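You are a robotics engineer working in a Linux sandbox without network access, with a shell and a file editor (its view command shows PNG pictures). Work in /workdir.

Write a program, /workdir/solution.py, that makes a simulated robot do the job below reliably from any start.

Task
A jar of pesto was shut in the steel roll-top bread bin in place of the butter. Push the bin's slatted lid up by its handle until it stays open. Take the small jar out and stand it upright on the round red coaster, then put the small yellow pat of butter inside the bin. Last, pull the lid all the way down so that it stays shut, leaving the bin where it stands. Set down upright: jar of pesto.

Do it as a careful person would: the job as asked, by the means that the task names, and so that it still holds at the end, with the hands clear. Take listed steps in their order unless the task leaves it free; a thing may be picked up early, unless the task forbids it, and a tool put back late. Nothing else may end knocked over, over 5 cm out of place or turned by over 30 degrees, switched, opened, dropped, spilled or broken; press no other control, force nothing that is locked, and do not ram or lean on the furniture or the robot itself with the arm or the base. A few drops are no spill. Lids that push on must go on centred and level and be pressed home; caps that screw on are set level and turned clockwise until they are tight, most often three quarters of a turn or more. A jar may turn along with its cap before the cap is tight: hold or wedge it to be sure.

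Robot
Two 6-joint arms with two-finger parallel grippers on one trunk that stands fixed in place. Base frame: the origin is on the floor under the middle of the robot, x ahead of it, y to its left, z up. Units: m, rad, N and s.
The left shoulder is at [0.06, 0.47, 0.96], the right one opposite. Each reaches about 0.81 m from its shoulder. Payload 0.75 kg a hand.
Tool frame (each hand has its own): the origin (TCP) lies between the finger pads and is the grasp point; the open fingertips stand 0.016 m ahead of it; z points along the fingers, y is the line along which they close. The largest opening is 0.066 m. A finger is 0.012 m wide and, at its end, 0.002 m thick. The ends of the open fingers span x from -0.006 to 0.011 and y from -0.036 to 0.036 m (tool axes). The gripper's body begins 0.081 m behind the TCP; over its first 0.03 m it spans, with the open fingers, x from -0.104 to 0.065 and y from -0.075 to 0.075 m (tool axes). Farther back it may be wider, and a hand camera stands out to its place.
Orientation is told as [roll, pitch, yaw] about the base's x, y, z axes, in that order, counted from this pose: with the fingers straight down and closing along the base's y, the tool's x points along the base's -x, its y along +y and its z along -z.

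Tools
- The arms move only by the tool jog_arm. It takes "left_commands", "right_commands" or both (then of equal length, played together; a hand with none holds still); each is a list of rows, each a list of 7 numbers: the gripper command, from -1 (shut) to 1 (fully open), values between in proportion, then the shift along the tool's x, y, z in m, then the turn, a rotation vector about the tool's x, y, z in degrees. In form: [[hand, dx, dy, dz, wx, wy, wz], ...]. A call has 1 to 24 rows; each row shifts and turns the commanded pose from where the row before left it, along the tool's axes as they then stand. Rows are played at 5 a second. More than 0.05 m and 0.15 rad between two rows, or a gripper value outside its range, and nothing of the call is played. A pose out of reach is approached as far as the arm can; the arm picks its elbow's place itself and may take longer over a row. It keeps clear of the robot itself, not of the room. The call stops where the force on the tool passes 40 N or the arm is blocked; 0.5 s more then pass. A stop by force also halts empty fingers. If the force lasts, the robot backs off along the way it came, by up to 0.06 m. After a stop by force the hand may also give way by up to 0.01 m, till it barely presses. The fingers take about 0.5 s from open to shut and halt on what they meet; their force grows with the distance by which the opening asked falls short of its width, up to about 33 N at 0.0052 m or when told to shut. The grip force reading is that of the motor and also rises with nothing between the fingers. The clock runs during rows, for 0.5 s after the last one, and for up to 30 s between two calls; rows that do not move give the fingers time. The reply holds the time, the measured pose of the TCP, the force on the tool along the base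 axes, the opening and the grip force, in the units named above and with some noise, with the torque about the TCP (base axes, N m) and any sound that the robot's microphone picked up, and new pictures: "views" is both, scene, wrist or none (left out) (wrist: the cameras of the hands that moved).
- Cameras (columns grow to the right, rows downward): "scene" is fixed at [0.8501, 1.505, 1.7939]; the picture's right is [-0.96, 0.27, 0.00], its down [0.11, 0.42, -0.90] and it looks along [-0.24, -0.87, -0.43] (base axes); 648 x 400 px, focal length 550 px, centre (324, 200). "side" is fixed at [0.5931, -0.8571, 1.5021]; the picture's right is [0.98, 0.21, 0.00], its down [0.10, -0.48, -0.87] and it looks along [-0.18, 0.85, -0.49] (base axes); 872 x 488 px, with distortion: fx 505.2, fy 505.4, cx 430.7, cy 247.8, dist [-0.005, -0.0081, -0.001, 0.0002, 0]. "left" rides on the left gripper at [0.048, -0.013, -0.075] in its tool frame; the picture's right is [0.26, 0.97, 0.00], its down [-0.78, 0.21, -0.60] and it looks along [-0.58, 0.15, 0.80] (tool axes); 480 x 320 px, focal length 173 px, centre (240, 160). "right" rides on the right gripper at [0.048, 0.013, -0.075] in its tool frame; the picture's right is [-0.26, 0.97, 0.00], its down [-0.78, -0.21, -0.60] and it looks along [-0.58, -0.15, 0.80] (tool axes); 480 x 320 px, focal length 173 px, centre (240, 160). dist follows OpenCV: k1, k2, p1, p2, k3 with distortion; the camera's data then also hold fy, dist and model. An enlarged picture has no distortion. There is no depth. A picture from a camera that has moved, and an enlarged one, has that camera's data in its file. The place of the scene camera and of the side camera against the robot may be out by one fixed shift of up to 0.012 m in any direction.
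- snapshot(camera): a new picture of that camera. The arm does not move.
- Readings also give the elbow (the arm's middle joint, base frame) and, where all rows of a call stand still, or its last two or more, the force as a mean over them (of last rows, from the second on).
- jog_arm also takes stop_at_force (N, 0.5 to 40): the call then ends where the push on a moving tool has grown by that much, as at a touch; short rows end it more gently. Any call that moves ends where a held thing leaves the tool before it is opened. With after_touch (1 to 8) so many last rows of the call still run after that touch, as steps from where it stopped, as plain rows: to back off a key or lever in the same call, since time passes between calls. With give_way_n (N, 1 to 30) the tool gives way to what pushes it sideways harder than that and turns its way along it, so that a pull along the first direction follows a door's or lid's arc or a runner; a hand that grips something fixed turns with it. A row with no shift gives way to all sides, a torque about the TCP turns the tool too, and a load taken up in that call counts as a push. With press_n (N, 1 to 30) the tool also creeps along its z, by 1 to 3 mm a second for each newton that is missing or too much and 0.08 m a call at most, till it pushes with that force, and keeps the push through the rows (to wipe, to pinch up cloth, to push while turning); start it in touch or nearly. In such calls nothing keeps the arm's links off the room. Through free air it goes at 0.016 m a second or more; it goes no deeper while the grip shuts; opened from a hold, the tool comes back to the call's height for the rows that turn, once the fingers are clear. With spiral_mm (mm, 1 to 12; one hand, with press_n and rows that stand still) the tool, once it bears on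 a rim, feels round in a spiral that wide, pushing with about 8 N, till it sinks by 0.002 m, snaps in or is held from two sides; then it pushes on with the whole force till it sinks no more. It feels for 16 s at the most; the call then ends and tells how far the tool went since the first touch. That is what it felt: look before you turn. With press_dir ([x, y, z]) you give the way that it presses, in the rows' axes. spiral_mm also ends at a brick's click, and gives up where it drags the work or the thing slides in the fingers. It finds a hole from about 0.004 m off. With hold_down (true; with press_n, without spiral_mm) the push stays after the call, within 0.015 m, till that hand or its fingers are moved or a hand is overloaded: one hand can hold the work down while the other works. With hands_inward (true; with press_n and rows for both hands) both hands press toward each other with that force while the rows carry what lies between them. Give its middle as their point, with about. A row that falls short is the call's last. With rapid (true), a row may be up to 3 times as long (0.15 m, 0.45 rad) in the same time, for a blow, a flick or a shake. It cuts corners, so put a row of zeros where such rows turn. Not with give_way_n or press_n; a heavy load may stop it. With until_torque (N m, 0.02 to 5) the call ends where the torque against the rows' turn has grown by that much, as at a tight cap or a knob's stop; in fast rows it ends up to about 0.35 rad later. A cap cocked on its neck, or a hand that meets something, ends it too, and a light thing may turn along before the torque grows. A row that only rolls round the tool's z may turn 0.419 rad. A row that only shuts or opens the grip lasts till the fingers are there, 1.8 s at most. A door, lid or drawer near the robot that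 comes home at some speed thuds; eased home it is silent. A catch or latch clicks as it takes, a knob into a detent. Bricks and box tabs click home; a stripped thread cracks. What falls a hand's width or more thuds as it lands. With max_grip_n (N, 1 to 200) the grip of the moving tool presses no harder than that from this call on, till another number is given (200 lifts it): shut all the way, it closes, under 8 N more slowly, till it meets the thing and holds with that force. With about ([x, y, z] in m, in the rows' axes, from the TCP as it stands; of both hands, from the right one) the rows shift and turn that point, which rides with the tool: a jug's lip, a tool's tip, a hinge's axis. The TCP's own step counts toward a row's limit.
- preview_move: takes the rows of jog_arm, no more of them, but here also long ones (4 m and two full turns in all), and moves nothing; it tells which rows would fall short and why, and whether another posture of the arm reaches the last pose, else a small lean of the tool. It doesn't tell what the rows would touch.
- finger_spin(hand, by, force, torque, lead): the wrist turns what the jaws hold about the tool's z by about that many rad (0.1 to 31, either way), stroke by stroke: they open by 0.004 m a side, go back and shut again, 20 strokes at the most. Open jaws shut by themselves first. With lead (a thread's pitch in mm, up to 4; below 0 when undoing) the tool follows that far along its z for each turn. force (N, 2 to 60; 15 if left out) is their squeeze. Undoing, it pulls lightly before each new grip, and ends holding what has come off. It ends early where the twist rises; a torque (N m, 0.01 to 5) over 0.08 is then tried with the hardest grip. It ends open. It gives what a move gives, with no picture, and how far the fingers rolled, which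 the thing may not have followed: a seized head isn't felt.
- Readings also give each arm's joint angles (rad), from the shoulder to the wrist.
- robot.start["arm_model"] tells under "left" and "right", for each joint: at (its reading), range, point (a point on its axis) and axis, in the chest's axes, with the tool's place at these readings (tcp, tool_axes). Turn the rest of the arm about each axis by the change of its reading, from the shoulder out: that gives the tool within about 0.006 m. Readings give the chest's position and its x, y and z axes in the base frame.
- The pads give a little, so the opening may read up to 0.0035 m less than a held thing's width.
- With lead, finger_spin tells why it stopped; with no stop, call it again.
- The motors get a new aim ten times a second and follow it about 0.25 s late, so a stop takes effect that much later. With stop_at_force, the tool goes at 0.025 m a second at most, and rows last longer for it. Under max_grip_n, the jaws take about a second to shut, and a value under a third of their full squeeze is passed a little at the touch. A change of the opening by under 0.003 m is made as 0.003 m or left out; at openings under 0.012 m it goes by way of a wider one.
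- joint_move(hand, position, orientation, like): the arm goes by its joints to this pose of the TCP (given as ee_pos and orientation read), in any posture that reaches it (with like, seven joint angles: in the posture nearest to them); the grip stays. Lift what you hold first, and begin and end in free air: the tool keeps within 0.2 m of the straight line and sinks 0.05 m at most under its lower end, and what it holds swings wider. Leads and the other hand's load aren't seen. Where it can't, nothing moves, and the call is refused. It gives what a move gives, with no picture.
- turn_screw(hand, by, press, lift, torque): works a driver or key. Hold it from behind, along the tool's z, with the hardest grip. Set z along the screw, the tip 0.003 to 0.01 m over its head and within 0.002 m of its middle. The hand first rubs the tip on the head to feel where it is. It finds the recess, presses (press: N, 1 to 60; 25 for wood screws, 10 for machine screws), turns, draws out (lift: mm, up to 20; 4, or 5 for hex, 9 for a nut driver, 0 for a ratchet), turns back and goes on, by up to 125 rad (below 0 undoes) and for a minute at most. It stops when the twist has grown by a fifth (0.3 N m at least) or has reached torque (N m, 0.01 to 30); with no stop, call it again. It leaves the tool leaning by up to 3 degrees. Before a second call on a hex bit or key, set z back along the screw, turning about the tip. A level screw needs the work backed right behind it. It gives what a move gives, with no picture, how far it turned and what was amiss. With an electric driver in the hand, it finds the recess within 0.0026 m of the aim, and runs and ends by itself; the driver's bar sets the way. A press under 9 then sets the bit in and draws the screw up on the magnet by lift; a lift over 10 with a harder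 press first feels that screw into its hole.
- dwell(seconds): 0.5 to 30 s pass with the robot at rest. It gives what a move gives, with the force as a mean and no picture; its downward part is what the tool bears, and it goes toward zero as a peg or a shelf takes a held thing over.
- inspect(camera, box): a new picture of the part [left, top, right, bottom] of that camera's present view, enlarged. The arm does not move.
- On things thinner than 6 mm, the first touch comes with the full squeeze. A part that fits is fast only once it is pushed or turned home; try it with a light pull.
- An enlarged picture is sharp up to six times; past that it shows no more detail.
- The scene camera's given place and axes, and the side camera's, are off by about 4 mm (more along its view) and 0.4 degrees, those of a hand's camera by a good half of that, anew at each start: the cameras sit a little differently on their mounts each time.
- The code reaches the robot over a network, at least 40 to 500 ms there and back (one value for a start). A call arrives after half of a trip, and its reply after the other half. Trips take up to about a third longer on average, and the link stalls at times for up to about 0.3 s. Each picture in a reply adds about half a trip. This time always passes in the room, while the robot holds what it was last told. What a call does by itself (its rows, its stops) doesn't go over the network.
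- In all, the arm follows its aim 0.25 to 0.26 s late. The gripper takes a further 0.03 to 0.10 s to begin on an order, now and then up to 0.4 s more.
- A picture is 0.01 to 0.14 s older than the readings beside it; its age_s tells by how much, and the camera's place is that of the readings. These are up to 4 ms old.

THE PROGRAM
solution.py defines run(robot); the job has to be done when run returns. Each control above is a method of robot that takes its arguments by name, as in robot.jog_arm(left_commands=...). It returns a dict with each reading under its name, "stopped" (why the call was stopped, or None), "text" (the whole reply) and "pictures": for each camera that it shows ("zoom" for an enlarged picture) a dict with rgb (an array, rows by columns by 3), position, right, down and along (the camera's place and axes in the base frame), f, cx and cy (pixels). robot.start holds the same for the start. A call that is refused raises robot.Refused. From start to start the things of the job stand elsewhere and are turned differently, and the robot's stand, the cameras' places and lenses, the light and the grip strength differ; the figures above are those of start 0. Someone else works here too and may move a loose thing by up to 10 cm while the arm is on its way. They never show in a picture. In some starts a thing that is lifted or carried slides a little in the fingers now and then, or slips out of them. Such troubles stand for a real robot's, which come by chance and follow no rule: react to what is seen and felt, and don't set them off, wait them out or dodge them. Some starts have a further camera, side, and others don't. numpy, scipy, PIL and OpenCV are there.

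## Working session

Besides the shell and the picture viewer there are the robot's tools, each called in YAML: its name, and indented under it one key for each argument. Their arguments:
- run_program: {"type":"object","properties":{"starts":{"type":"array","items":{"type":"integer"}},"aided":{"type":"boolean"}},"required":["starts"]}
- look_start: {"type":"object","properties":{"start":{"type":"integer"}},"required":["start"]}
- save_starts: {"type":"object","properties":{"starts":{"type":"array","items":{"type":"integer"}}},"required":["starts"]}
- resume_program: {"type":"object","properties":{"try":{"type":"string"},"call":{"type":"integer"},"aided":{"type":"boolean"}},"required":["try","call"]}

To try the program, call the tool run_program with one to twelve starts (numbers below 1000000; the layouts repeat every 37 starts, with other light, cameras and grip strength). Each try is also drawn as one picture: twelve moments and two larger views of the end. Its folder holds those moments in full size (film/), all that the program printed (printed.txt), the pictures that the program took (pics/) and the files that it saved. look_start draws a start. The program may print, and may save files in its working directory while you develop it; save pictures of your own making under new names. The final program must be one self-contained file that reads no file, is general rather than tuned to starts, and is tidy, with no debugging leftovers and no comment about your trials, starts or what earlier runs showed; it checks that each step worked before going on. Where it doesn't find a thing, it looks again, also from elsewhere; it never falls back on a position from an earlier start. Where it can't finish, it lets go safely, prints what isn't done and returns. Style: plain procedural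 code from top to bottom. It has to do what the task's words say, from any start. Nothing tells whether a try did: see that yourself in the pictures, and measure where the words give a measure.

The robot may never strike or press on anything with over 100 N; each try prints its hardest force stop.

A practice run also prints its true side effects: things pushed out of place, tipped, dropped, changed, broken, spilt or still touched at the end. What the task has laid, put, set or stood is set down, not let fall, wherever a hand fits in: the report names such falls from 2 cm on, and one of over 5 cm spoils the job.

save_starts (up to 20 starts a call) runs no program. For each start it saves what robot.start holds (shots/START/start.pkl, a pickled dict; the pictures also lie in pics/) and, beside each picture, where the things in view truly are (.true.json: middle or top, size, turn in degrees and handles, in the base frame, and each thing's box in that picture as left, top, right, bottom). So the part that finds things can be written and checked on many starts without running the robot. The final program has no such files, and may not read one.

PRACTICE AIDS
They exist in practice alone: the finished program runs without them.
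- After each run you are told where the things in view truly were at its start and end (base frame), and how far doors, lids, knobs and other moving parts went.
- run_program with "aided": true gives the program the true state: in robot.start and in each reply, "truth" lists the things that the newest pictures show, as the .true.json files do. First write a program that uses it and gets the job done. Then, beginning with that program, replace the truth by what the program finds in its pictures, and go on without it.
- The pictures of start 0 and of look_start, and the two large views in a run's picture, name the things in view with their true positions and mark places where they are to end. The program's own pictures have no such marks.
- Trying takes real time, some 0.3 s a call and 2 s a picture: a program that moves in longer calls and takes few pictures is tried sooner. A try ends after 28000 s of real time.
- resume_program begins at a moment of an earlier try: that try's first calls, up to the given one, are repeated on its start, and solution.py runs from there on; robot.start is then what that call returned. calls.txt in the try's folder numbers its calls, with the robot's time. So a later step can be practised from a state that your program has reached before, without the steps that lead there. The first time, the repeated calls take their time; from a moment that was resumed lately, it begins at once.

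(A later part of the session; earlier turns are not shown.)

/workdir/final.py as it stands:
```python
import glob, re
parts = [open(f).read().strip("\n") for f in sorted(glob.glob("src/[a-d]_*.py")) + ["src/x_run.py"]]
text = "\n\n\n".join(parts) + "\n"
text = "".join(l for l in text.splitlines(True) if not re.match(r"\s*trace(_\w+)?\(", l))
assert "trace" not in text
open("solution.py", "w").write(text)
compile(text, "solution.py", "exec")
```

```bash
cd /workdir && python3 final.py && wc -l solution.py && sed -n 1,420p solution.py
```

```text
1284 solution.py
"""Open the bread bin, stand its jar on the coaster, put the butter in, shut the lid."""
import cv2
import numpy as np
from scipy.ndimage import gaussian_filter1d, map_coordinates
from scipy.optimize import least_squares, minimize
from scipy.spatial.transform import Rotation

# The bin's own frame: origin on the counter under the hinge's middle, x to the back, y along the hinge.
COUNTER = 0.91
HINGE = np.array([0.0, 0.0, 0.134])
BAR = np.array([-0.144, 0.0, 0.032])
SEAMS = np.array([[-123.5, -120.2, -114, -103.7, -89.2, -70.5, -52.3, -30, -6], [0] * 9,
                  [10, 33.4, 56.8, 77.6, 96.2, 111.5, 122.8, 131, 133.5]]).T / 1000
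BIN_FLOOR = 0.006
LID_OPEN = np.radians(103)
JAR_RADIUS, JAR_HEIGHT, CAP_RADIUS, CAP_HEIGHT = 0.025, 0.07, 0.022, 0.0165
COASTER_RADIUS, COASTER_HEIGHT, COASTER_RED = 0.045, 0.005, 0.039
BUTTER = np.array([0.03, 0.024, 0.014])

# The radius and the height that each thing takes up.
SIZE = {"jar": (JAR_RADIUS, JAR_HEIGHT), "butter": (0.019, BUTTER[2]), "coaster": (COASTER_RADIUS, 0.01)}

# How each is held: the grip's height on it, its place on the pads and how much nearer their tips that may be in a
# tight spot, the fingers' pitch and how much that may change on the way, their opening before, during and after,
# their force, and the thing's berth as a share of the hand's.
HOLD = {"jar": dict(height=0.042, pad=0.002, tips=0.008, pitch=38, tilt=0,
                    wide=0.066, width=0.048, loose=0.066, force=40, berth=0.35),
        "butter": dict(height=0.015, pad=0.008, tips=0, pitch=52, tilt=22,
                       wide=0.056, width=0.026, loose=0.042, force=4, berth=0.8)}
APPROACH, LIFT, HOVER = 0.06, 0.012, 0.02
TIGHT, WORST = 8, 22  # The costs from which a grip or a set-down has little room, and none.

SHOULDER = {"left": np.array([0.06, 0.47, 0.96]), "right": np.array([0.06, -0.47, 0.96])}
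SIDE = {"left": -1, "right": 1}
UPPER_ARM, FOREARM, HAND, ELBOW_KINK = 0.3058, 0.3, 0.1997, 0.1958
JOINT_RANGE = np.array([[-3.0, -1.75, 0.15, -2.95, 0.0, -2.95], [3.0, 1.2, 3.05, 2.95, 2.19, 2.95]])
TOOL_DOWN = np.diag([-1.0, 1.0, -1.0])
TOOL_AHEAD = np.array([[0.0, 0.0, 1.0], [0.0, 1.0, 0.0], [-1.0, 0.0, 0.0]])
WIDEST = 0.066
UP = np.array([0.0, 0.0, 1.0])

# What the pictures of the bin have taught so far, and its covariance: the bin's x, y and heading,
# the lid's angle, then for each arm the errors of its six joint readings and of its camera's place.
KNOWN = np.zeros(22)
DOUBT = np.zeros((22, 22))
LID = 3
JOINTS = {"left": slice(4, 10), "right": slice(13, 19)}
LENS = {"left": slice(10, 13), "right": slice(19, 22)}

ARM = {"left": {}, "right": {}}
THINGS = {}


# ---------------------------------------------------------------- geometry

def rot(vector):
    return Rotation.from_rotvec(vector).as_matrix()


def rotvec(matrix):
    return Rotation.from_matrix(matrix).as_rotvec()


def norm(vector):
    return float(np.linalg.norm(vector))


def columns(*values):
    return np.stack(np.broadcast_arrays(*values), axis=-1)


def tool_axes(heading, pitch, roll=0.0):
    """Fingers pointing along `heading`, `pitch` below level and closing level if not rolled (degrees)."""
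    return Rotation.from_euler("ZYZ", columns(heading, pitch + 90, roll), degrees=True).as_matrix()


def heading_to(hand, point):
    way = point - SHOULDER[hand]
    return np.degrees(np.arctan2(way[..., 1], way[..., 0]))


def bin_pose():
    return np.r_[KNOWN[:2], COUNTER], rot(KNOWN[2] * UP)


def from_bin(points):
    origin, axes = bin_pose()
    return np.asarray(points) @ axes.T + origin


def to_bin(points):
    origin, axes = bin_pose()
    return (np.asarray(points) - origin) @ axes


def with_lid(points, angle):
    """Where points of the shut lid are once it is turned up by `angle`."""
    return (np.asarray(points) - HINGE) @ rot([0, angle, 0]).T + HINGE


def forward(hand, q):
    side = SIDE[hand]
    waist = rot([0, 0, side * q[0]])
    elbow = SHOULDER[hand] + waist @ rot([0, q[1] + ELBOW_KINK, 0]) @ (UPPER_ARM * UP)
    forearm = waist @ rot([0, q[1] + q[2] - np.pi / 2, 0])
    axes = forearm @ rot([side * q[3], 0, 0]) @ rot([0, q[4], 0]) @ rot([side * q[5], 0, 0]) @ TOOL_AHEAD
    return elbow + FOREARM * forearm[:, 0] + HAND * axes[:, 2], axes


def inverse(hand, points, axes):
    """Joint angles for tool poses; the elbow comes out straight where a pose is out of reach."""
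    side = SIDE[hand]
    x, y, z = (points - HAND * axes[..., 2] - SHOULDER[hand]).T
    cosine = (x * x + y * y + z * z - UPPER_ARM ** 2 - FOREARM ** 2) / (2 * UPPER_ARM * FOREARM)
    bend = np.arccos(np.clip(cosine, -1, 1))
    waist, elbow = np.arctan2(y, x), bend + ELBOW_KINK
    shoulder = (np.arctan2(np.hypot(x, y), z) - ELBOW_KINK
                - np.arctan2(FOREARM * np.sin(bend), UPPER_ARM + FOREARM * np.cos(bend)))
    forearm = Rotation.from_euler("ZY", columns(waist, shoulder + elbow - np.pi / 2))
    m = forearm.inv().as_matrix() @ axes @ TOOL_AHEAD.T
    return columns(side * waist, shoulder, elbow, side * np.arctan2(m[..., 1, 0], -m[..., 2, 0]),
                   np.arccos(np.clip(m[..., 0, 0], -1, 1)), side * np.arctan2(m[..., 0, 1], m[..., 0, 2]))


def between(first, last, shares):
    """Poses at these shares of the straight way from one pose to another."""
    turns = rot(np.outer(shares, rotvec(last[1] @ first[1].T)))
    return first[0] + np.outer(shares, last[0] - first[0]), turns @ first[1]


def search(score, spread, stages, count, brood=1500):
    """Maximise score(guesses, stage) round zero by keeping and varying the best of many guesses."""
    random = np.random.default_rng(0)
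    guesses = random.uniform(-1, 1, (count, len(spread))) * spread
    for k, stage in enumerate(stages):
        scores = score(guesses, stage)
        best = guesses[np.argsort(-scores)[:max(5, int(brood / 7.5 * 0.6 ** k))]]
        a, b, c = best[random.integers(len(best), size=(3, brood))]
        noise = random.normal(size=a.shape) * spread * 0.12 * 0.65 ** k
        guesses = np.vstack([best, a + 0.3 * (b - c) * random.random((brood, 1)) + noise * random.random((brood, 1))])
    return best[0], float(scores.max())


# ---------------------------------------------------------------- moving the arms

def note(reply):
    """Keep the newest readings of both arms."""
    for hand, arm in ARM.items():
        if hand + "_ee_pos" in reply:
            axes = Rotation.from_euler("xyz", reply[hand + "_orientation"]).as_matrix() @ TOOL_DOWN
            arm.update(read=(np.array(reply[hand + "_ee_pos"]), axes), opening=reply[hand + "_opening"],
                       joints=reply[hand + "_joint angles"])
    return reply


def begin(robot):
    note(robot.start)
    for arm in ARM.values():
        arm.update(aim=arm["read"], home=arm["read"], grip=1.0,
                   load=np.zeros((0, 3)), way=np.zeros(6), bias=np.zeros(6))
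    THINGS.clear()
    KNOWN[:] = 0
    arm_doubt = [0.016, 0.012, 0.014, 0.04, 0.03, 0.04, 0.002, 0.002, 0.002]
    DOUBT[:] = np.diag(np.r_[np.zeros(4), arm_doubt, arm_doubt] ** 2)


def true_joints(hand):
    return inverse(hand, *ARM[hand]["read"]) + KNOWN[JOINTS[hand]]


def true_pose(hand):
    return forward(hand, true_joints(hand))


def aim_for(hand, q):
    """The pose that the soft joints have to be told to get to q against sag and friction, going the way they go now."""
    lever = UPPER_ARM * np.sin(q[1] + ELBOW_KINK) + FOREARM / 2 * np.sin(q[1] + q[2]) + 0.025
    friction = np.array([0.002, 0.0095 + 0.027 * lever, 0.004, 0.001, 0.002, 0.001])
    sag = np.array([0, 0.085 * lever - 0.0065, 0, 0, 0, 0])
    return forward(hand, q - KNOWN[JOINTS[hand]] + ARM[hand]["way"] * friction - sag + ARM[hand]["bias"])


def rest(robot, hand):
    """After a stop, tell the arm to stay just where it is, so that its commanded pose is known again."""
    arm = ARM[hand]
    arm["way"][:] = 0
    point, axes = arm["aim"] = aim_for(hand, true_joints(hand))
    angles = Rotation.from_matrix(axes @ TOOL_DOWN).as_euler("xyz")
    try:
        note(robot.joint_move(hand=hand, position=point.tolist(), orientation=angles.tolist(), like=arm["joints"]))
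    except robot.Refused:
        arm["aim"] = arm["read"]


def play(robot, hand, aims, **options):
    """Send commanded poses as rows. True if the arm was stopped or fell short."""
    arm = ARM[hand]
    rows = []
    for point, axes in aims:
        last_point, last_axes = arm["aim"]
        shift, turn = point - last_point, rotvec(last_axes.T @ axes)
        parts = int(max(norm(shift) / 0.048, norm(turn) / 0.145)) + 1
        for k in range(parts):
            step = (last_axes @ rot(turn * k / parts)).T @ shift / parts
            rows.append([float(v) for v in (arm["grip"], *step, *np.degrees(turn / parts))])
        arm["aim"] = point, axes
    for part in np.array_split(rows, -(-len(rows) // 24)):
        try:
            reply = note(robot.jog_arm(**{hand + "_commands": part.tolist()}, **options))
        except robot.Refused:
            reply = {"stopped": "refused"}
        if reply["stopped"] or "out of reach" in reply["text"]:
            rest(robot, hand)
            return True
    return False


def has_slipped(hand):
    return len(ARM[hand]["load"]) > 0 and ARM[hand]["opening"] < ARM[hand]["held"] - 0.003


def travel(robot, hand, poses, speed=0.12, free=True):
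    """Go along straight lines through true poses. True if the arm was stopped."""
    arm = ARM[hand]
    pose, q = true_pose(hand), true_joints(hand)
    start, turned_at, path = q, q.copy(), []
    for goal in poses:
        qs = np.unwrap(np.vstack([q, inverse(hand, *between(pose, goal, np.linspace(0, 1, 25)))]), axis=0)[1:]
        stretch = np.clip((qs[1:, 2:3] - 0.3) / 0.8, 0.3, 1.0)
        joint_time = (np.abs(np.diff(qs, axis=0)) / stretch / [0.5, 0.35, 0.5, 0.8, 0.7, 0.9]).max(axis=1)
        clock = np.r_[0, np.cumsum(np.maximum(joint_time, norm(goal[0] - pose[0]) / 24 / speed) + 1e-6)]
        for t in np.linspace(0, clock[-1], int(clock[-1] / 0.2) + 2)[1:]:
            path.append(np.array([np.interp(t, clock, column) for column in qs.T]))
        pose, q = goal, qs[-1]
    lowest, highest = np.minimum(JOINT_RANGE[0], start - 0.02), np.maximum(JOINT_RANGE[1], start + 0.02)
    if (path < lowest).any() or (path > highest).any():
        return True
    aims = []
    for q in path:
        moved = np.abs(q - turned_at) > 0.002
        arm["way"][moved] = np.sign(q - turned_at)[moved]
        turned_at[moved] = q[moved]
        aims.append(aim_for(hand, q))
    if play(robot, hand, aims + aims[-1:]):
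        return True
    if free:
        now = true_joints(hand)
        error = (q - now + np.pi) % (2 * np.pi) - np.pi
        learnt = (np.abs(now - start) > 0.003) | (error * arm["way"] > 0.002)
        arm["bias"] = np.clip(arm["bias"] + 0.7 * error * learnt, -0.02, 0.02)
    return False


def move(robot, hand, poses, speed=0.12, within=0.012):
    """Travel through free air and close in on the last pose. True if the tool got there."""
    for attempt in range(4):
        stopped = travel(robot, hand, poses, speed)
        here = true_pose(hand)[0]
        if has_slipped(hand):
            return False
        if not stopped and norm(here - poses[-1][0]) < within:
            return True
        nearest = int(np.argmin([norm(point - here) for point, _ in poses])) if stopped else len(poses) - 1
        poses, speed = poses[nearest:], speed / 2 if stopped else speed
    return not stopped and norm(here - poses[-1][0]) < within + 0.006


def set_fingers(robot, hand, width, force=200):
    """Open or shut the fingers with the arm at rest. Returns the opening that is read then."""
    arm = ARM[hand]
    if arm["grip"] != 2 * width / WIDEST - 1:
        arm["grip"] = 2 * width / WIDEST - 1
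        play(robot, hand, [arm["aim"]] * (3 if force == 200 else 7), max_grip_n=force)
    return arm["opening"]


# ---------------------------------------------------------------- pictures

def straightened(picture):
    if picture.get("dist") is None:
        return picture
    lens = np.array([[picture["f"], 0, picture["cx"]], [0, picture.get("fy", picture["f"]), picture["cy"]], [0, 0, 1]])
    plain = lens.copy()
    plain[1, 1] = picture["f"]
    rgb = cv2.undistort(picture["rgb"], lens, np.array(picture["dist"], float), None, plain)
    return dict(picture, rgb=rgb, dist=None)


def camera_axes(picture):
    return np.array([picture["right"], picture["down"], picture["along"]]).T


def project(picture, points):
    seen = (np.asarray(points) - picture["position"]) @ camera_axes(picture)
    return seen[..., :2] / np.maximum(seen[..., 2:], 1e-3) * picture["f"] + [picture["cx"], picture["cy"]]


def fixed_picture(robot, camera):
    return straightened(robot.snapshot(camera=camera)["pictures"][camera])


def hand_picture(robot, hand):
    """A picture from a hand's camera, with the camera's place corrected like the tool's."""
    picture = dict(note(robot.snapshot(camera=hand))["pictures"][hand])
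    (read_point, read_axes), (point, axes) = ARM[hand]["read"], true_pose(hand)
    picture["position"] = point + axes @ (read_axes.T @ (picture["position"] - read_point) + KNOWN[LENS[hand]])
    for axis in ("right", "down", "along"):
        picture[axis] = axes @ read_axes.T @ picture[axis]
    picture["hidden"] = finger_mask(picture, hand)
    return picture


def finger_lines(opening, side):
    """Three edges of one finger's outline, in tool axes: along its pad, along its back and across its end."""
    lines = np.array([[[-2.1, 0.4, 12], [-18.8, 4.8, -35]],
                      [[8.5, 4.4, 12], [16.2, 20.2, -25]],
                      [[-2, 0.3, 13.9], [4, 0, 15.6]]])
    return (lines / 1000 + [0, opening / 2, 0]) * [1, side, 1]


def finger_mask(picture, hand):
    point, axes = true_pose(hand)
    mask = np.zeros(picture["rgb"].shape[:2], np.uint8)
    for side in (-1, 1):
        ends = project(picture, finger_lines(ARM[hand]["opening"], side) @ axes.T + point)
        corners = np.vstack([*ends, ends[:2, 0] + 8 * (ends[:2, 1] - ends[:2, 0])])
        cv2.fillConvexPoly(mask, cv2.convexHull(corners.astype(np.int32)), 1)
    return cv2.dilate(mask, np.ones((7, 7), np.uint8)) > 0


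def edge_fields(rgb, widths, hidden=None):
    """For each width, 16 maps (one per direction) that are high within that many pixels of such an edge."""
    grey = cv2.GaussianBlur(np.sqrt(rgb.astype(np.float32).mean(axis=2) + 8), (0, 0), 0.8)
    gx, gy = 100 * cv2.Sobel(grey, cv2.CV_32F, 1, 0), 100 * cv2.Sobel(grey, cv2.CV_32F, 0, 1)
    low = max(35.0, 1.3 * np.percentile(np.hypot(gx, gy), 35))
    edges = cv2.Canny(gx.astype(np.int16), gy.astype(np.int16), low, 2 * low, L2gradient=True) > 0
    if hidden is not None:
        edges &= ~hidden
    across = np.arctan2(*(cv2.GaussianBlur(part, (0, 0), 1.5) for part in (2 * gx * gy, gx * gx - gy * gy))) / 2
    distances = []
    for k in range(16):
        along = np.abs((across - k * np.pi / 16) % np.pi - np.pi / 2) < 0.19
        distances.append(np.minimum(cv2.distanceTransform((~(edges & along)).astype(np.uint8), cv2.DIST_L2, 3), 100))
    fields = {}
    for width in set(widths):
        size = int(8 * width + 15) | 1
        near = np.exp(-0.5 * (np.array(distances) / width) ** 2)
        field = np.array([one - 0.8 * cv2.blur(one, (size, size)) for one in near], np.float32)
        if hidden is not None:
            field[:, hidden] = 0.1
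        field[:, [0, -1], :] = field[:, :, [0, -1]] = 0.05
        fields[width] = field
    return [fields[width] for width in widths]


def edge_points(lines, spacing):
    """Points and directions along lines given as (from, to, weight)."""
    points, ways = [], []
    for first, last, weight in lines:
        first, last = np.asarray(first), np.asarray(last)
        count = max(1, round(norm(last - first) * weight / spacing))
        points.append(first + np.outer((np.arange(count) + 0.5) / count, last - first))
        ways.append(np.tile(last - first, (count, 1)))
    return np.vstack(points).T.astype(np.float32), np.vstack(ways).T.astype(np.float32)


def edge_match(picture, field, model, turns, origins):
    """How well a model's edges lie on the picture's, for each of many poses."""
    camera = camera_axes(picture)
    turns = (camera.T @ turns).astype(np.float32)
    origins = ((origins - picture["position"]) @ camera).astype(np.float32)
    scores = []
    for i in range(0, len(turns), 1000):
        seen, way = turns[i:i + 1000] @ model[0] + origins[i:i + 1000, :, None], turns[i:i + 1000] @ model[1]
        depth = np.maximum(seen[:, 2], 1e-3)
        x, y = seen[:, 0] / depth, seen[:, 1] / depth
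        direction = np.round(np.arctan2(way[:, 1] - y * way[:, 2], way[:, 0] - x * way[:, 2]) * (16 / np.pi))
        column = np.clip(x * picture["f"] + picture["cx"], 0, field.shape[2] - 1).astype(int)
        row = np.clip(y * picture["f"] + picture["cy"], 0, field.shape[1] - 1).astype(int)
        scores.append(field[direction.astype(int) % 16, row, column].mean(axis=1))
    return np.concatenate(scores)


def edge_offsets(picture, spots, across, reach):
    """How far from each spot the nearest strong edge or thin line lies, looking `across`; NaN where none does."""
    steps, sideways = np.arange(-reach - 2, reach + 2.1, 0.5), np.arange(-3, 4)
    grid = (spots[:, None, None] - 0.5 + across[:, None, None] * steps[:, None, None]
            + (across[:, ::-1] * [1, -1])[:, None, None] * sideways[:, None])
    tone = np.where(picture["hidden"], np.nan, np.sqrt(picture["rgb"].mean(axis=2) + 8))
    profile = map_coordinates(tone, [grid[..., 1], grid[..., 0]], order=1, cval=np.nan).mean(axis=2)
    energy = gaussian_filter1d(np.nan_to_num(profile[:, 2:] - profile[:, :-2]) ** 2, 2.2, axis=1)
    peak = np.argmax((energy * np.exp(-0.5 * (steps[1:-1] / reach) ** 2))[:, 1:-1], axis=1)
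    before, top, after = (energy[np.arange(len(peak)), peak + k] for k in range(3))
    offsets = steps[peak + 2] + 0.25 * np.clip((before - after) / np.minimum(before - 2 * top + after, -1e-9), -2, 2)
    return np.where(np.isfinite(profile).all(axis=1) & (top > 0.01) & (np.abs(offsets) < reach), offsets, np.nan)


def settle(picture, pixels, guess, reaches, weight):
    """Refine a guess, given in standard deviations, till the edge points that pixels() gives lie on edges."""
    unit = np.eye(len(guess))
    for reach in reaches:
        spots = pixels(guess, 0.0)
        across = (pixels(guess, 0.01) - spots)[:, ::-1] * [1, -1]
        across /= np.linalg.norm(across, axis=1, keepdims=True) + 1e-9
        offsets = edge_offsets(picture, spots, across, reach)
        shifts = np.array([pixels(guess + 0.01 * change, 0.0) - spots for change in unit])
        slopes = (shifts * across).sum(axis=2) / 0.01
        weighted = slopes * np.nan_to_num(weight / (1 + (4 * offsets / reach) ** 2))
        left_over = np.linalg.inv(unit + weighted @ slopes.T)
        guess = guess + left_over @ (weighted @ np.nan_to_num(offsets) - guess)
    return guess, left_over, int((np.abs(offsets) < 1).sum())


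def sight_on_fingers(robot, hand):
    """Find how the hand's camera sits on its mount from where it sees the open fingers."""
    picture = hand_picture(robot, hand)
    picture.update(rgb=np.minimum(picture["rgb"], 70), hidden=False)
    point, axes = true_pose(hand)
    lines = [(*line, 1) for side in (-1, 1) for line in finger_lines(ARM[hand]["opening"], side)]
    points, ways = edge_points(lines, 0.003)
```

```bash
cd /workdir && sed -n 420,880p solution.py
```

```text
    points, ways = edge_points(lines, 0.003)

    def pixels(guess, along):
        return project(picture, ((points + along * ways).T - 0.002 * guess) @ axes.T + point)

    guess, _, matched = settle(picture, pixels, np.zeros(3), (20, 16, 12, 9, 6, 4, 3, 3), 1.0)
    if matched > 0.6 * points.shape[1]:
        KNOWN[LENS[hand]] += 0.002 * guess
        DOUBT[LENS[hand], LENS[hand]] = np.eye(3) * 0.0007 ** 2


# ---------------------------------------------------------------- seeing the bin

def lid_lines(eye, angle):
    """The edges of the lid and its handle that show from `eye`, in the bin's frame."""
    eye = with_lid(eye, -angle)
    half = np.array([0, 0.186, 0])
    outward = np.cross(np.diff(SEAMS, axis=0), [0, 1, 0])
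    sight = (eye - SEAMS[:8]) * [1, 0, 1]
    facing = (sight * outward).sum(axis=1) / np.linalg.norm(sight, axis=1) / np.linalg.norm(outward, axis=1)
    shows = facing > 0.15 if angle < 0.5 else facing < -0.15
    seams = SEAMS if angle < 0.5 else SEAMS * 0.98
    lines = [(seams[i] - half, seams[i] + half, 1) for i in range(9) if shows[min(i, 7)] and shows[max(i - 1, 0)]]
    lines += [(seams[i] + s * half, seams[i + 1] + s * half, 3) for i in range(8) for s in (-1, 1)
              if shows[i] or eye[1] * s > 0.25]
    if facing[0] > -0.1:
        for first, last in (([0, -0.038, 0], [0, 0.038, 0]), ([0.008, -0.05, 0], [0.02, -0.05, 0]),
                            ([0.008, 0.05, 0], [0.02, 0.05, 0])):
            first, last = BAR + first, BAR + last
            flank = np.cross(last - first, eye - first)
            lines += [(first + s * flank / norm(flank), last + s * flank / norm(flank), 2) for s in (-0.0045, 0.0045)]
    return [(with_lid(first, angle), with_lid(last, angle), weight) for first, last, weight in lines]


def body_lines(eye, angle):
    """The edges of the bin's body that show from `eye`, in the bin's frame."""
    lines = [([-0.116, -0.18, 0], [-0.116, 0.18, 0], 0.5)]
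    if angle >= 0.5:
        lines += [([x, -0.18, z], [x, 0.18, z], 1) for x, z in ((-0.116, 0.0065), (0.014, 0.123))]
        for y in (-0.181, 0.181):
            rim = [[-0.115 * np.cos(arc), y, 0.0105 + 0.114 * np.sin(arc)] for arc in np.linspace(0, 1.4, 9)]
            lines += [(first, last, 2) for first, last in zip(rim, rim[1:])]
    elif eye[2] > 0.127 + 0.3 * abs(eye[0]):
        lines += [([x, -0.18, 0.125], [x, 0.18, 0.125], 1) for x in (0.014, 0.112)]
        lines += [([0.01, y, 0.125], [0.112, y, 0.125], 2) for y in (-0.185, 0.185)]
    for y in (-0.185, 0.185):
        if eye[1] * np.sign(y) > 0.3:
            lines += [([0.112, y, 0], [0.112, y, 0.125], 1), ([-0.116, y, 0], [0.112, y, 0], 1)]
    return lines


def bin_in_fixed_picture(picture):
    """The shut bin's origin and heading as one fixed camera sees it, and how well that fits."""
    ahead = np.array([0.58, 0.0, COUNTER])
    eye = picture["position"] - ahead
    model = edge_points(lid_lines(eye, 0.0) + body_lines(eye, 0.0), 0.025)
    widths = np.maximum(np.array([5, 5, 4, 3, 3, 2, 2, 2]) / 1000 * picture["f"] / norm(eye), 1.0)

    def score(guesses, field):
        return edge_match(picture, field, model, rot(guesses * UP), ahead + guesses * [1, 1, 0])

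    best, fit = search(score, np.array([0.18, 0.45, 0.45]), edge_fields(picture["rgb"], widths), 60000)
    return best + ahead * [1, 1, 0], fit


def find_bin(robot):
    """Find the shut bin with the fixed cameras, trusting each most across its line of sight."""
    pictures = [fixed_picture(robot, camera) for camera in ("scene", "side") if camera in robot.start["pictures"]]
    found = [(*bin_in_fixed_picture(picture), picture["position"]) for picture in pictures]
    best = max(found, key=lambda one: one[1])[0]
    found = [(pose, eye) for pose, fit, eye in found if fit > 0.22 and norm((pose - best)[:2]) < 0.06]
    if not found:
        return False
    trust = []
    for pose, eye in found:
        sight = np.r_[pose[:2], COUNTER] - eye
        across = np.eye(3) - np.outer(sight, sight) / (sight @ sight)
        across[2, :] = across[:, 2] = 0
        trust.append(across / 0.012 ** 2 + np.diag([0, 0, 1 / 0.025 ** 2]))
    DOUBT[:4, :] = DOUBT[:, :4] = 0
    DOUBT[:3, :3] = np.linalg.inv(sum(trust))
    KNOWN[:4] = *DOUBT[:3, :3] @ sum(t @ pose for t, (pose, _) in zip(trust, found)), 0.0
    return True


def doubt_bin(shift, lid):
    """Allow for the bin having slid, and its lid having turned, by about so much."""
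    DOUBT[:4, :4] += np.diag([shift, shift, 4 * shift, lid]) ** 2


def view_effect(hand, eye):
    """How a change of KNOWN shifts and turns the hand's camera against the bin, and turns the lid."""
    effect = np.zeros((7, len(KNOWN)))
    q = true_joints(hand)
    point, axes = forward(hand, q)
    for k, change in enumerate(1e-5 * np.eye(6)):
        moved_point, moved_axes = forward(hand, q + change)
        turn = rotvec(moved_axes @ axes.T)
        effect[:6, JOINTS[hand].start + k] = np.r_[moved_point - point + np.cross(turn, eye - point), turn] / 1e-5
    effect[:3, LENS[hand]] = axes
    effect[:2, :2] = -np.eye(2)
    effect[:6, 2] = -np.r_[np.cross(UP, eye - bin_pose()[0]), UP]
    effect[6, LID] = 1
    return effect


def sight_on_bin(robot, hand):
    """Improve KNOWN from a picture of the bin by this hand's camera. False if the bin doesn't show in it."""
    picture = hand_picture(robot, hand)
    eye, (origin, axes) = picture["position"], bin_pose()
    effect = view_effect(hand, eye)
    doubt = effect @ DOUBT @ effect.T + np.diag([0.0007] * 3 + [0.005] * 3 + [0.002]) ** 2
    scale = np.linalg.cholesky(doubt)
    models = [edge_points(lines(to_bin(eye), KNOWN[LID]), 0.015) for lines in (body_lines, lid_lines)]
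    counts = [points.shape[1] for points, _ in models]

    def poses(guesses):
        errors = guesses @ scale.T
        back = rot(-errors[:, 3:6])
        turns, origins = back @ axes, eye + np.einsum("nij,nj->ni", back, origin - eye - errors[:, :3])
        lids = turns @ rot(np.outer(errors[:, 6], [0, 1, 0]))
        return (turns, origins), (lids, origins + (turns - lids) @ HINGE)

    def score(guesses, field):
        fits = [edge_match(picture, field, model, *pose) for model, pose in zip(models, poses(guesses))]
        return np.average(fits, axis=0, weights=counts) - 0.002 * (guesses ** 2).sum(axis=1)

    def pixels(guess, along):
        return np.vstack([project(picture, (points + along * ways).T @ turns[0].T + origins[0])
                          for (points, ways), (turns, origins) in zip(models, poses(guess[None]))])

    fields = edge_fields(picture["rgb"], [4, 3, 3, 2.5, 2, 2, 1.5, 1.5], picture["hidden"])
    guess, fit = search(score, np.full(7, 2.7), fields, 40000)
    guess, left_over, matched = settle(picture, pixels, guess, (4, 4, 3, 3, 2.5, 2.5), 0.4)
    if fit < 0.2 or matched < 40 or norm(guess) > 6:
        return False
    gain = DOUBT @ effect.T @ np.linalg.inv(scale).T
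    KNOWN[:] += gain @ guess
    DOUBT[:] -= gain @ (np.eye(7) - left_over) @ gain.T
    return True


# ---------------------------------------------------------------- seeing the jar, the coaster and the butter

def circle(radius, height, count=32):
    arc = np.arange(count) * 2 * np.pi / count
    return columns(radius * np.cos(arc), radius * np.sin(arc), height)


def coloured_part(name):
    """Points round the part of a thing that has its colour, counted from the middle of its foot."""
    if name == "jar":
        return np.vstack([circle(CAP_RADIUS, JAR_HEIGHT - CAP_HEIGHT), circle(CAP_RADIUS, JAR_HEIGHT)])
    if name == "coaster":
        return circle(COASTER_RED, COASTER_HEIGHT)
    return np.array([[x, y, z] for x in (-0.5, 0.5) for y in (-0.5, 0.5) for z in (0, 1)]) * BUTTER


def on_ground(place, name):
    """The point under this place at the height of what a thing would stand on there."""
    foot = np.r_[place[:2], COUNTER]
    x, y, _ = to_bin(foot)
    if abs(x) < 0.116 and abs(y) < 0.183:
        return foot + BIN_FLOOR * UP
    if name != "coaster" and "coaster" in THINGS and norm(foot - THINGS["coaster"]["foot"]) < COASTER_RADIUS:
        return foot + COASTER_HEIGHT * UP
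    return foot


def blobs(mask, most):
    _, labels, stats, _ = cv2.connectedComponentsWithStats(mask.astype(np.uint8), connectivity=4)
    return [labels == label for label in np.argsort(-stats[1:, 4])[:most] + 1 if stats[label, 4] >= 20]


def halves(mask):
    """The two parts of a patch that has a waist, as where the jar's cap shows against the coaster."""
    contour = max(cv2.findContours(mask.astype(np.uint8), cv2.RETR_EXTERNAL, cv2.CHAIN_APPROX_NONE)[0], key=len)[:, 0]
    hull = cv2.convexHull(contour)
    depth = np.array([cv2.pointPolygonTest(hull, (float(x), float(y)), True) for x, y in contour])
    bays = (np.cumsum(depth < 0.5) % (depth < 0.5).sum())
    first = np.argmax(depth)
    second = np.argmax(depth * (bays != bays[first]))
    if depth[first] < 2.5 or depth[second] < 1:
        return []
    return blobs(cv2.line(mask.astype(np.uint8), contour[first].tolist(), contour[second].tolist(), 0), 2)


def patches(picture, name):
    """Masks of the patches of the thing's colour, and whether each is whole. Red with a cork rim is the coaster."""
    rgb = cv2.GaussianBlur(picture["rgb"].astype(np.float32), (0, 0), 0.6)
    lit = rgb[(rgb.min(axis=2) > 60) & (rgb.max(axis=2) < 245)]
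    if len(lit):
        rgb /= np.median(lit / lit.mean(axis=1, keepdims=True), axis=0)
    red, green, blue = rgb.transpose(2, 0, 1)
    cork = (green - blue > 0.1 * red + 3) & (red > 1.15 * green) & (red > 45)
    if name == "butter":
        strength, bright = green - blue - 1.5 * np.maximum(np.abs(red - 1.06 * green) - 0.1 * green, 0), green
    else:
        strength, bright = red - green - 1.5 * np.maximum(np.abs(green - blue) - 2, 0), red
    purity = strength / (bright + 15)
    edge, core = {"jar": (0.17, 0.42), "coaster": (0.24, 0.36), "butter": (0.13, 0.22)}[name]
    coloured = (purity > edge) & (strength > 0.45 * cv2.dilate(strength, np.ones((5, 5))))
    coloured = cv2.morphologyEx(coloured.astype(np.uint8), cv2.MORPH_CLOSE, np.ones((3, 3)))
    for blob in blobs(coloured, 25):
        for mask in [blob] + ([] if name == "butter" else halves(blob)):
            rim = (cv2.dilate(mask.astype(np.uint8), np.ones((5, 5))) > 0) & ~blob & ~picture["hidden"]
            corked = cork[rim].sum() > 0.3 * rim.sum()
            if (purity[mask] > core).sum() >= 20 and (name == "butter" or corked == (name == "coaster")):
                yield mask, mask is blob


def outline_of(picture, mask, margin):
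    """Directions in the picture, and how far the patch reaches along each, where nothing cuts it off."""
    rows, cols = np.nonzero(mask)
    ways = circle(1, 0, 36)[:, :2]
    reach = columns(cols + 0.5, rows + 0.5) @ ways.T
    cut = np.ones(mask.shape, bool)
    cut[2:-2, 2:-2] = False
    cut = (cut | picture["hidden"])[rows, cols]
    whole = ~(cut[:, None] & (reach > reach.max(axis=0) - 0.7)).any(axis=0)
    return ways[whole], reach.max(axis=0)[whole] + margin


def fit_outline(picture, outline, name, foot, heading):
    """Shift and turn the thing till its outline is the patch's. Returns its foot, its heading and how well it fits."""
    (ways, reach), part = outline, coloured_part(name)
    middle, distance = part.mean(axis=0), norm(foot - picture["position"])
    slack, lean = 0.7 + 0.0008 * picture["f"] / distance, 0.0 if name == "coaster" else 0.04

    def misfit(guess):
        turn = rot([*lean * guess[4:], 0]) @ rot(guess[3] * UP)
        pixels = project(picture, (part - middle) @ turn.T + middle + foot + guess[:3])
        afloat = guess[2] / (0.002 + 0.012 * distance)
        return np.r_[(pixels @ ways.T).max(axis=0) - reach, guess[4:], np.full(6, afloat)]

    guess, units = np.array([0, 0, 0, heading, 0, 0]), [0.01, 0.01, 0.01, 0.5, 5, 5]
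    for loss, scale in (("soft_l1", slack), ("cauchy", slack / 2)):
        fitted = least_squares(misfit, guess, x_scale=units, loss=loss, f_scale=scale, max_nfev=40)
        guess = fitted.x
    off, raised = fitted.fun[:len(ways)] / slack, fitted.fun[-1]
    matching = (np.exp(-0.5 * off ** 2).sum() - 2 * (off < -2.5).sum()) / 36
    return foot + guess[:3], np.degrees(guess[3]), matching - 0.03 * raised ** 2 - 0.003 * norm(guess[4:]) ** 2


def spot(picture, name):
    """Where the picture shows the thing standing: its foot, its heading and how sure that is; or None."""
    part, least, found = coloured_part(name), 0.3 if name == "coaster" else 0.45, []
    for mask, whole in patches(picture, name):
        rows, cols = np.nonzero(mask)
        pixel = [cols.mean() + 0.5 - picture["cx"], rows.mean() + 0.5 - picture["cy"], picture["f"]]
        ray = camera_axes(picture) @ pixel
        outline = outline_of(picture, mask, 1.4 if name == "butter" else 0.4)
        if len(outline[0]) < 36 * least:
            continue
        sizes = [np.ptp(part, axis=0).max(), max(np.ptp(rows), np.ptp(cols))]
        place = picture["position"] + ray * min(sizes[0] / sizes[1], 1.0) - part.mean(axis=0)
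        for heading in (0.0, 0.8, 1.6, 2.4) if name == "butter" else (0.0,):
            foot = place
            for _ in range(2):
                foot, turn, sure = fit_outline(picture, outline, name, on_ground(foot, name), heading)
            (x, y, _), distance = to_bin(foot), norm(foot - picture["position"])
            if -0.25 < x < 0.22 and -0.75 < y < 0.3 and distance < 0.5:
                sure -= 0.08 * (not whole)
                found.append({"foot": on_ground(foot, name), "heading": turn, "sure": sure, "range": distance})
    return max((one for one in found if one["sure"] > least), key=lambda one: one["sure"], default=None)


def shape_of(name):
    """Three rings of points round a whole thing, counted from the middle of its foot."""
    radius, height = SIZE[name]
    return np.vstack([circle(radius, share * height, 24) for share in (0, 0.3, 1)])


def held_row(robot, hand, name):
    """The picture row at which the hand's camera sees the held thing's top; less by two for each mm that it sinks."""
    picture, (point, axes) = hand_picture(robot, hand), true_pose(hand)
    top_ring = np.split(ARM[hand]["load"], 3)[-1]
    expected = project(picture, point + axes @ top_ring.mean(axis=0))[::-1]
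    found = [np.argwhere(mask) for mask, whole in patches(picture, name) if whole and mask.sum() > 700]
    nearest = min(found, key=lambda pixels: norm(pixels.mean(axis=0) - expected), default=None)
    return np.nan if nearest is None else np.percentile(nearest[:, 0], 80)


def hide(picture, points):
    mask = np.zeros(picture["hidden"].shape, np.uint8)
    cv2.fillConvexPoly(mask, cv2.convexHull(project(picture, points).astype(np.int32)), 1)
    picture["hidden"] = picture["hidden"] | (cv2.dilate(mask, np.ones((3, 3))) > 0)


def look(robot, hand, wanted):
    """The things in this hand's picture. The wanted one is noted, and any that is new, closer or clearly moved."""
    picture, seen = hand_picture(robot, hand), {}
    for name in ("jar", "butter", "coaster"):
        new, old = spot(picture, name), THINGS.get(name)
        if new is None:
            continue
        seen[name] = new
        if name == wanted or old is None:
            THINGS[name] = new
        elif new["sure"] > 0.55:
            if new["range"] < old["range"] or norm(new["foot"] - old["foot"]) > 0.1 * new["range"]:
                THINGS[name] = new
        if name == "jar":
            hide(picture, shape_of(name) + new["foot"])
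    return seen


# ---------------------------------------------------------------- room for the hand

def block(x, y, z, step=0.016):
    grid = [np.linspace(a, b, int(np.ceil((b - a) / step)) + 1) for a, b in (x, y, z)]
    points = np.stack(np.meshgrid(*grid), -1).reshape(-1, 3)
    return points[((points == points.min(axis=0)) | (points == points.max(axis=0))).any(axis=1)]


def hand_points(hand, width):
    """Points on the fingers, rail, both camera bodies and wrist, in tool axes."""
    fingers = []
    for z in np.linspace(0.016, -0.08, 8):
        broad = np.interp(z, [-0.08, -0.06, -0.045, 0.016], [0.012, 0.02, 0.029, 0.006])
        thick = np.interp(z, [-0.035, 0.016], [0.025, 0.003])
        fingers += [[x, s * (width / 2 + y), z] for x in (-broad, broad) for y in (0, thick) for s in (-1, 1)]
    camera = 0.013 * SIDE[hand]
    return np.vstack([fingers, block((-0.032, 0.032), (-0.075, 0.075), (-0.111, -0.081), 0.03),
                      block((0.04, 0.065), (camera - 0.012, camera + 0.012), (-0.095, -0.07), 0.03),
                      block((-0.104, -0.05), (-0.022, 0.022), (-0.125, -0.081), 0.03),
                      block((-0.035, 0.035), (-0.04, 0.04), (-0.24, -0.12), 0.045)])


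def body_of(hand):
    return np.vstack([hand_points(hand, ARM[hand]["opening"]), ARM[hand]["load"]])


def counter_edge():
    return min(from_bin([[-0.135, -0.186, 0], [-0.135, 0.186, 0]])[:, 0])


def gaps(points, ignored=None):
    """How far each point is from the bin, its lid, the counter and the things that stand about."""
    local = to_bin(points).astype(np.float32)
    x, y, z = local[..., 0], np.abs(local[..., 1]), local[..., 2]
    beside = np.maximum(y - 0.186, 0)
    outside = np.where(x < 0, np.hypot(x, np.maximum(z - 0.01, 0)) - 0.117, np.maximum(z - 0.127, x - 0.112))
    near = np.hypot(np.maximum(outside, 0), np.maximum(np.abs(y - 0.183) - 0.003, 0))
    roof = np.max([0.004 - x, 0.123 - z, y - 0.186], axis=0)
    bar = with_lid(BAR, KNOWN[LID])
    handle = np.hypot(np.hypot(x - bar[0], z - bar[2]), np.maximum(y - 0.05, 0)) - 0.005
    shut = with_lid(local, -KNOWN[LID]).astype(np.float32)
    ahead, up = 0.002 - shut[..., 0], shut[..., 2] - 0.01
    lid = np.hypot(np.hypot(np.maximum(ahead, 0), np.maximum(up, 0)) - 0.123, np.minimum(np.minimum(ahead, up), 0))
    ground = np.where((y < 0.19) & (x > -0.125), BIN_FLOOR, 0)
    counter = np.hypot(np.maximum(counter_edge() - points[..., 0], 0), np.maximum(z - ground + 0.004, 0))
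    clutter = np.maximum(0.175 - x, z - 0.35)
    found = [near, roof, np.hypot(lid, beside), handle, counter, clutter]
    for name, (radius, height) in SIZE.items():
        if name in THINGS and name != ignored:
            way = points - THINGS[name]["foot"]
            aside, above = np.hypot(way[..., 0], way[..., 1]) - radius, way[..., 2] - height
            found.append(np.hypot(np.maximum(aside, 0), np.maximum(above, 0)))
    return np.maximum(np.min(found, axis=0), -0.006)


def trouble(hand, poses, body, ignored=None, berth=1.0):
    """A cost for each pose that soars as the body comes near something or a joint near the end of its range."""
    points, axes = poses
    room = gaps(points[:, None] + body @ axes.transpose(0, 2, 1), ignored) / berth
    crowding = 4 * np.exp(-room / 0.0035).sum(axis=1)
    q = inverse(hand, points, axes)
    slack = columns(q[:, 2] - 0.72, q[:, 4] - 0.22, 2.1 - q[:, 4], 2.4 - np.abs(q[:, 3]), 2.7 - np.abs(q[:, 5]))
    return crowding + np.exp(-np.maximum(slack, -0.5) / 0.08).sum(axis=1)


def step_costs(hand, poses, costs, paths):
    """What each step of each path costs, by its length, by what its poses cost and by how far the joints swing."""
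    points, q, costs = (part.reshape(paths, len(part) // paths, -1) for part in (poses[0], inverse(hand, *poses), costs))
    count = points.shape[1]
    steps = np.linalg.norm(np.diff(points, axis=1), axis=2) + 0.06 / count
    return (costs[:, 1:, 0] + costs[:, :-1, 0] + 0.15) * steps + count / 300 * (np.diff(q, axis=1) ** 2).sum(axis=2)


def tents(corners):
    """For each inner corner of a path, how much of that corner's detour each step takes."""
    return np.array([np.interp(range(corners[-1] + 1), corners, peak) for peak in np.eye(len(corners))[1:-1]]).T


def route(hand, start, goal):
    """Poses for a short way from start to goal that keeps the empty hand clear of everything."""
    body, corners = body_of(hand), [0, 9, 21, 30]
    straight, axes = between(start, goal, np.linspace(0, 1, corners[-1] + 1))

    def poses(guesses):
        detours = (tents(corners) @ guesses.reshape(len(guesses), -1, 4)).reshape(-1, 4)
        turns = np.tile(axes, (len(guesses), 1, 1)) @ rot(np.outer(detours[:, 3], [0, 1, 0]))
        return np.tile(straight, (len(guesses), 1)) + detours[:, :3], turns

    def score(guesses, stage):
        path = poses(guesses)
        tilts = 0.05 * (guesses[:, 3::4] ** 2).sum(axis=1)
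        return -step_costs(hand, path, trouble(hand, path, body), len(guesses)).sum(axis=1) - tilts

    if trouble(hand, (straight, axes), body).max() < 0.05:
        return [goal]
    best = search(score, np.tile([0.15, 0.15, 0.15, 0.35], 2), range(10), 400, 100)[0]
    points, turns = poses(best[None])
    return [(points[k], turns[k]) for k in corners[1:]]


def go(robot, hand, goal, speed=0.15, within=0.012):
    """Take the empty hand round everything to a pose in free air. True if it got there."""
    return move(robot, hand, route(hand, true_pose(hand), goal), speed, within)


def wall_between(first, last):
    return np.prod(to_bin([first, last])[:, 1] + 0.183) < 0


def round_the_wall(first, last):
    """Evenly spaced points from one point to another, round the front of the bin's right wall if that lies between."""
    (_, y0, z0), (_, y1, z1) = to_bin([first, last])
    bend = np.zeros((0, 3))
    if wall_between(first, last):
        arc = np.linspace(-1.2, 1.2, 9) * np.sign(y1 - y0)
        bend = columns(-0.116 - 0.04 * np.cos(arc), -0.183 + 0.04 * np.sin(arc), min(z0, z1))
    corners = np.vstack([first, from_bin(bend[(bend[:, 1] - y0) * (bend[:, 1] - y1) < 0]), last])
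    along = np.r_[0, np.cumsum(np.linalg.norm(np.diff(corners, axis=0), axis=1))]
    spots = np.linspace(0, along[-1], int(along[-1] / 0.012) + 6)
    return columns(*(np.interp(spots, along, column) for column in corners.T))


def peril(hand, points, axes):
    """A cost for each tool pose that grows as the load gets high, or near and beyond the counter's edge."""
    load = points[:, None] + ARM[hand]["load"] @ axes.transpose(0, 2, 1)
    high, outside = load[..., 2].min(axis=1) - COUNTER, counter_edge() + 0.015 - load[..., 0].mean(axis=1)
    overhang = 0.004 * np.logaddexp(0, outside / 0.004)
    return (25 * overhang + 2 * np.abs(high)) * (1 + (high / 0.035) ** 2)


def polish(costs_of, detours):
    """Lower the sum of a path's step costs by varying all of its inner poses, every other one at a time."""
    unit = np.array([0.01, 0.01, 0.15, 0.15])
    nudges = np.zeros((9, *detours.shape))
    for k in range(8):
        nudges[k + 1, 1 + k % 2:-1:2, k // 2] = 1

    def padded(values):
        return np.pad(values.reshape(-1, 4), ((1, 1), (0, 0))) * unit

    def cost_and_slopes(values):
        costs = costs_of(padded(values) + 0.003 * nudges * unit)
        rises = (costs - costs[0]) / costs[0].sum() / 0.003
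        return np.log(costs[0].sum()), np.einsum("kp,kpd->pd", rises[:, 1:] + rises[:, :-1], nudges[:, 1:-1]).ravel()

    first = (detours / unit)[1:-1].ravel()
    return padded(minimize(cost_and_slopes, first, jac=True, method="L-BFGS-B", options={"maxfun": 150}).x)


def route_with_load(hand, start, goal, berth):
    """Closely spaced poses from start to goal that keep the load level, low and as far as can be over the counter."""
    body, line = body_of(hand), round_the_wall(start[0], goal[0])
    berths = np.interp(body[:, 2], [-0.06, -0.03], [1, berth])
    axes = between(start, goal, np.linspace(0, 1, len(line)))[1]
```

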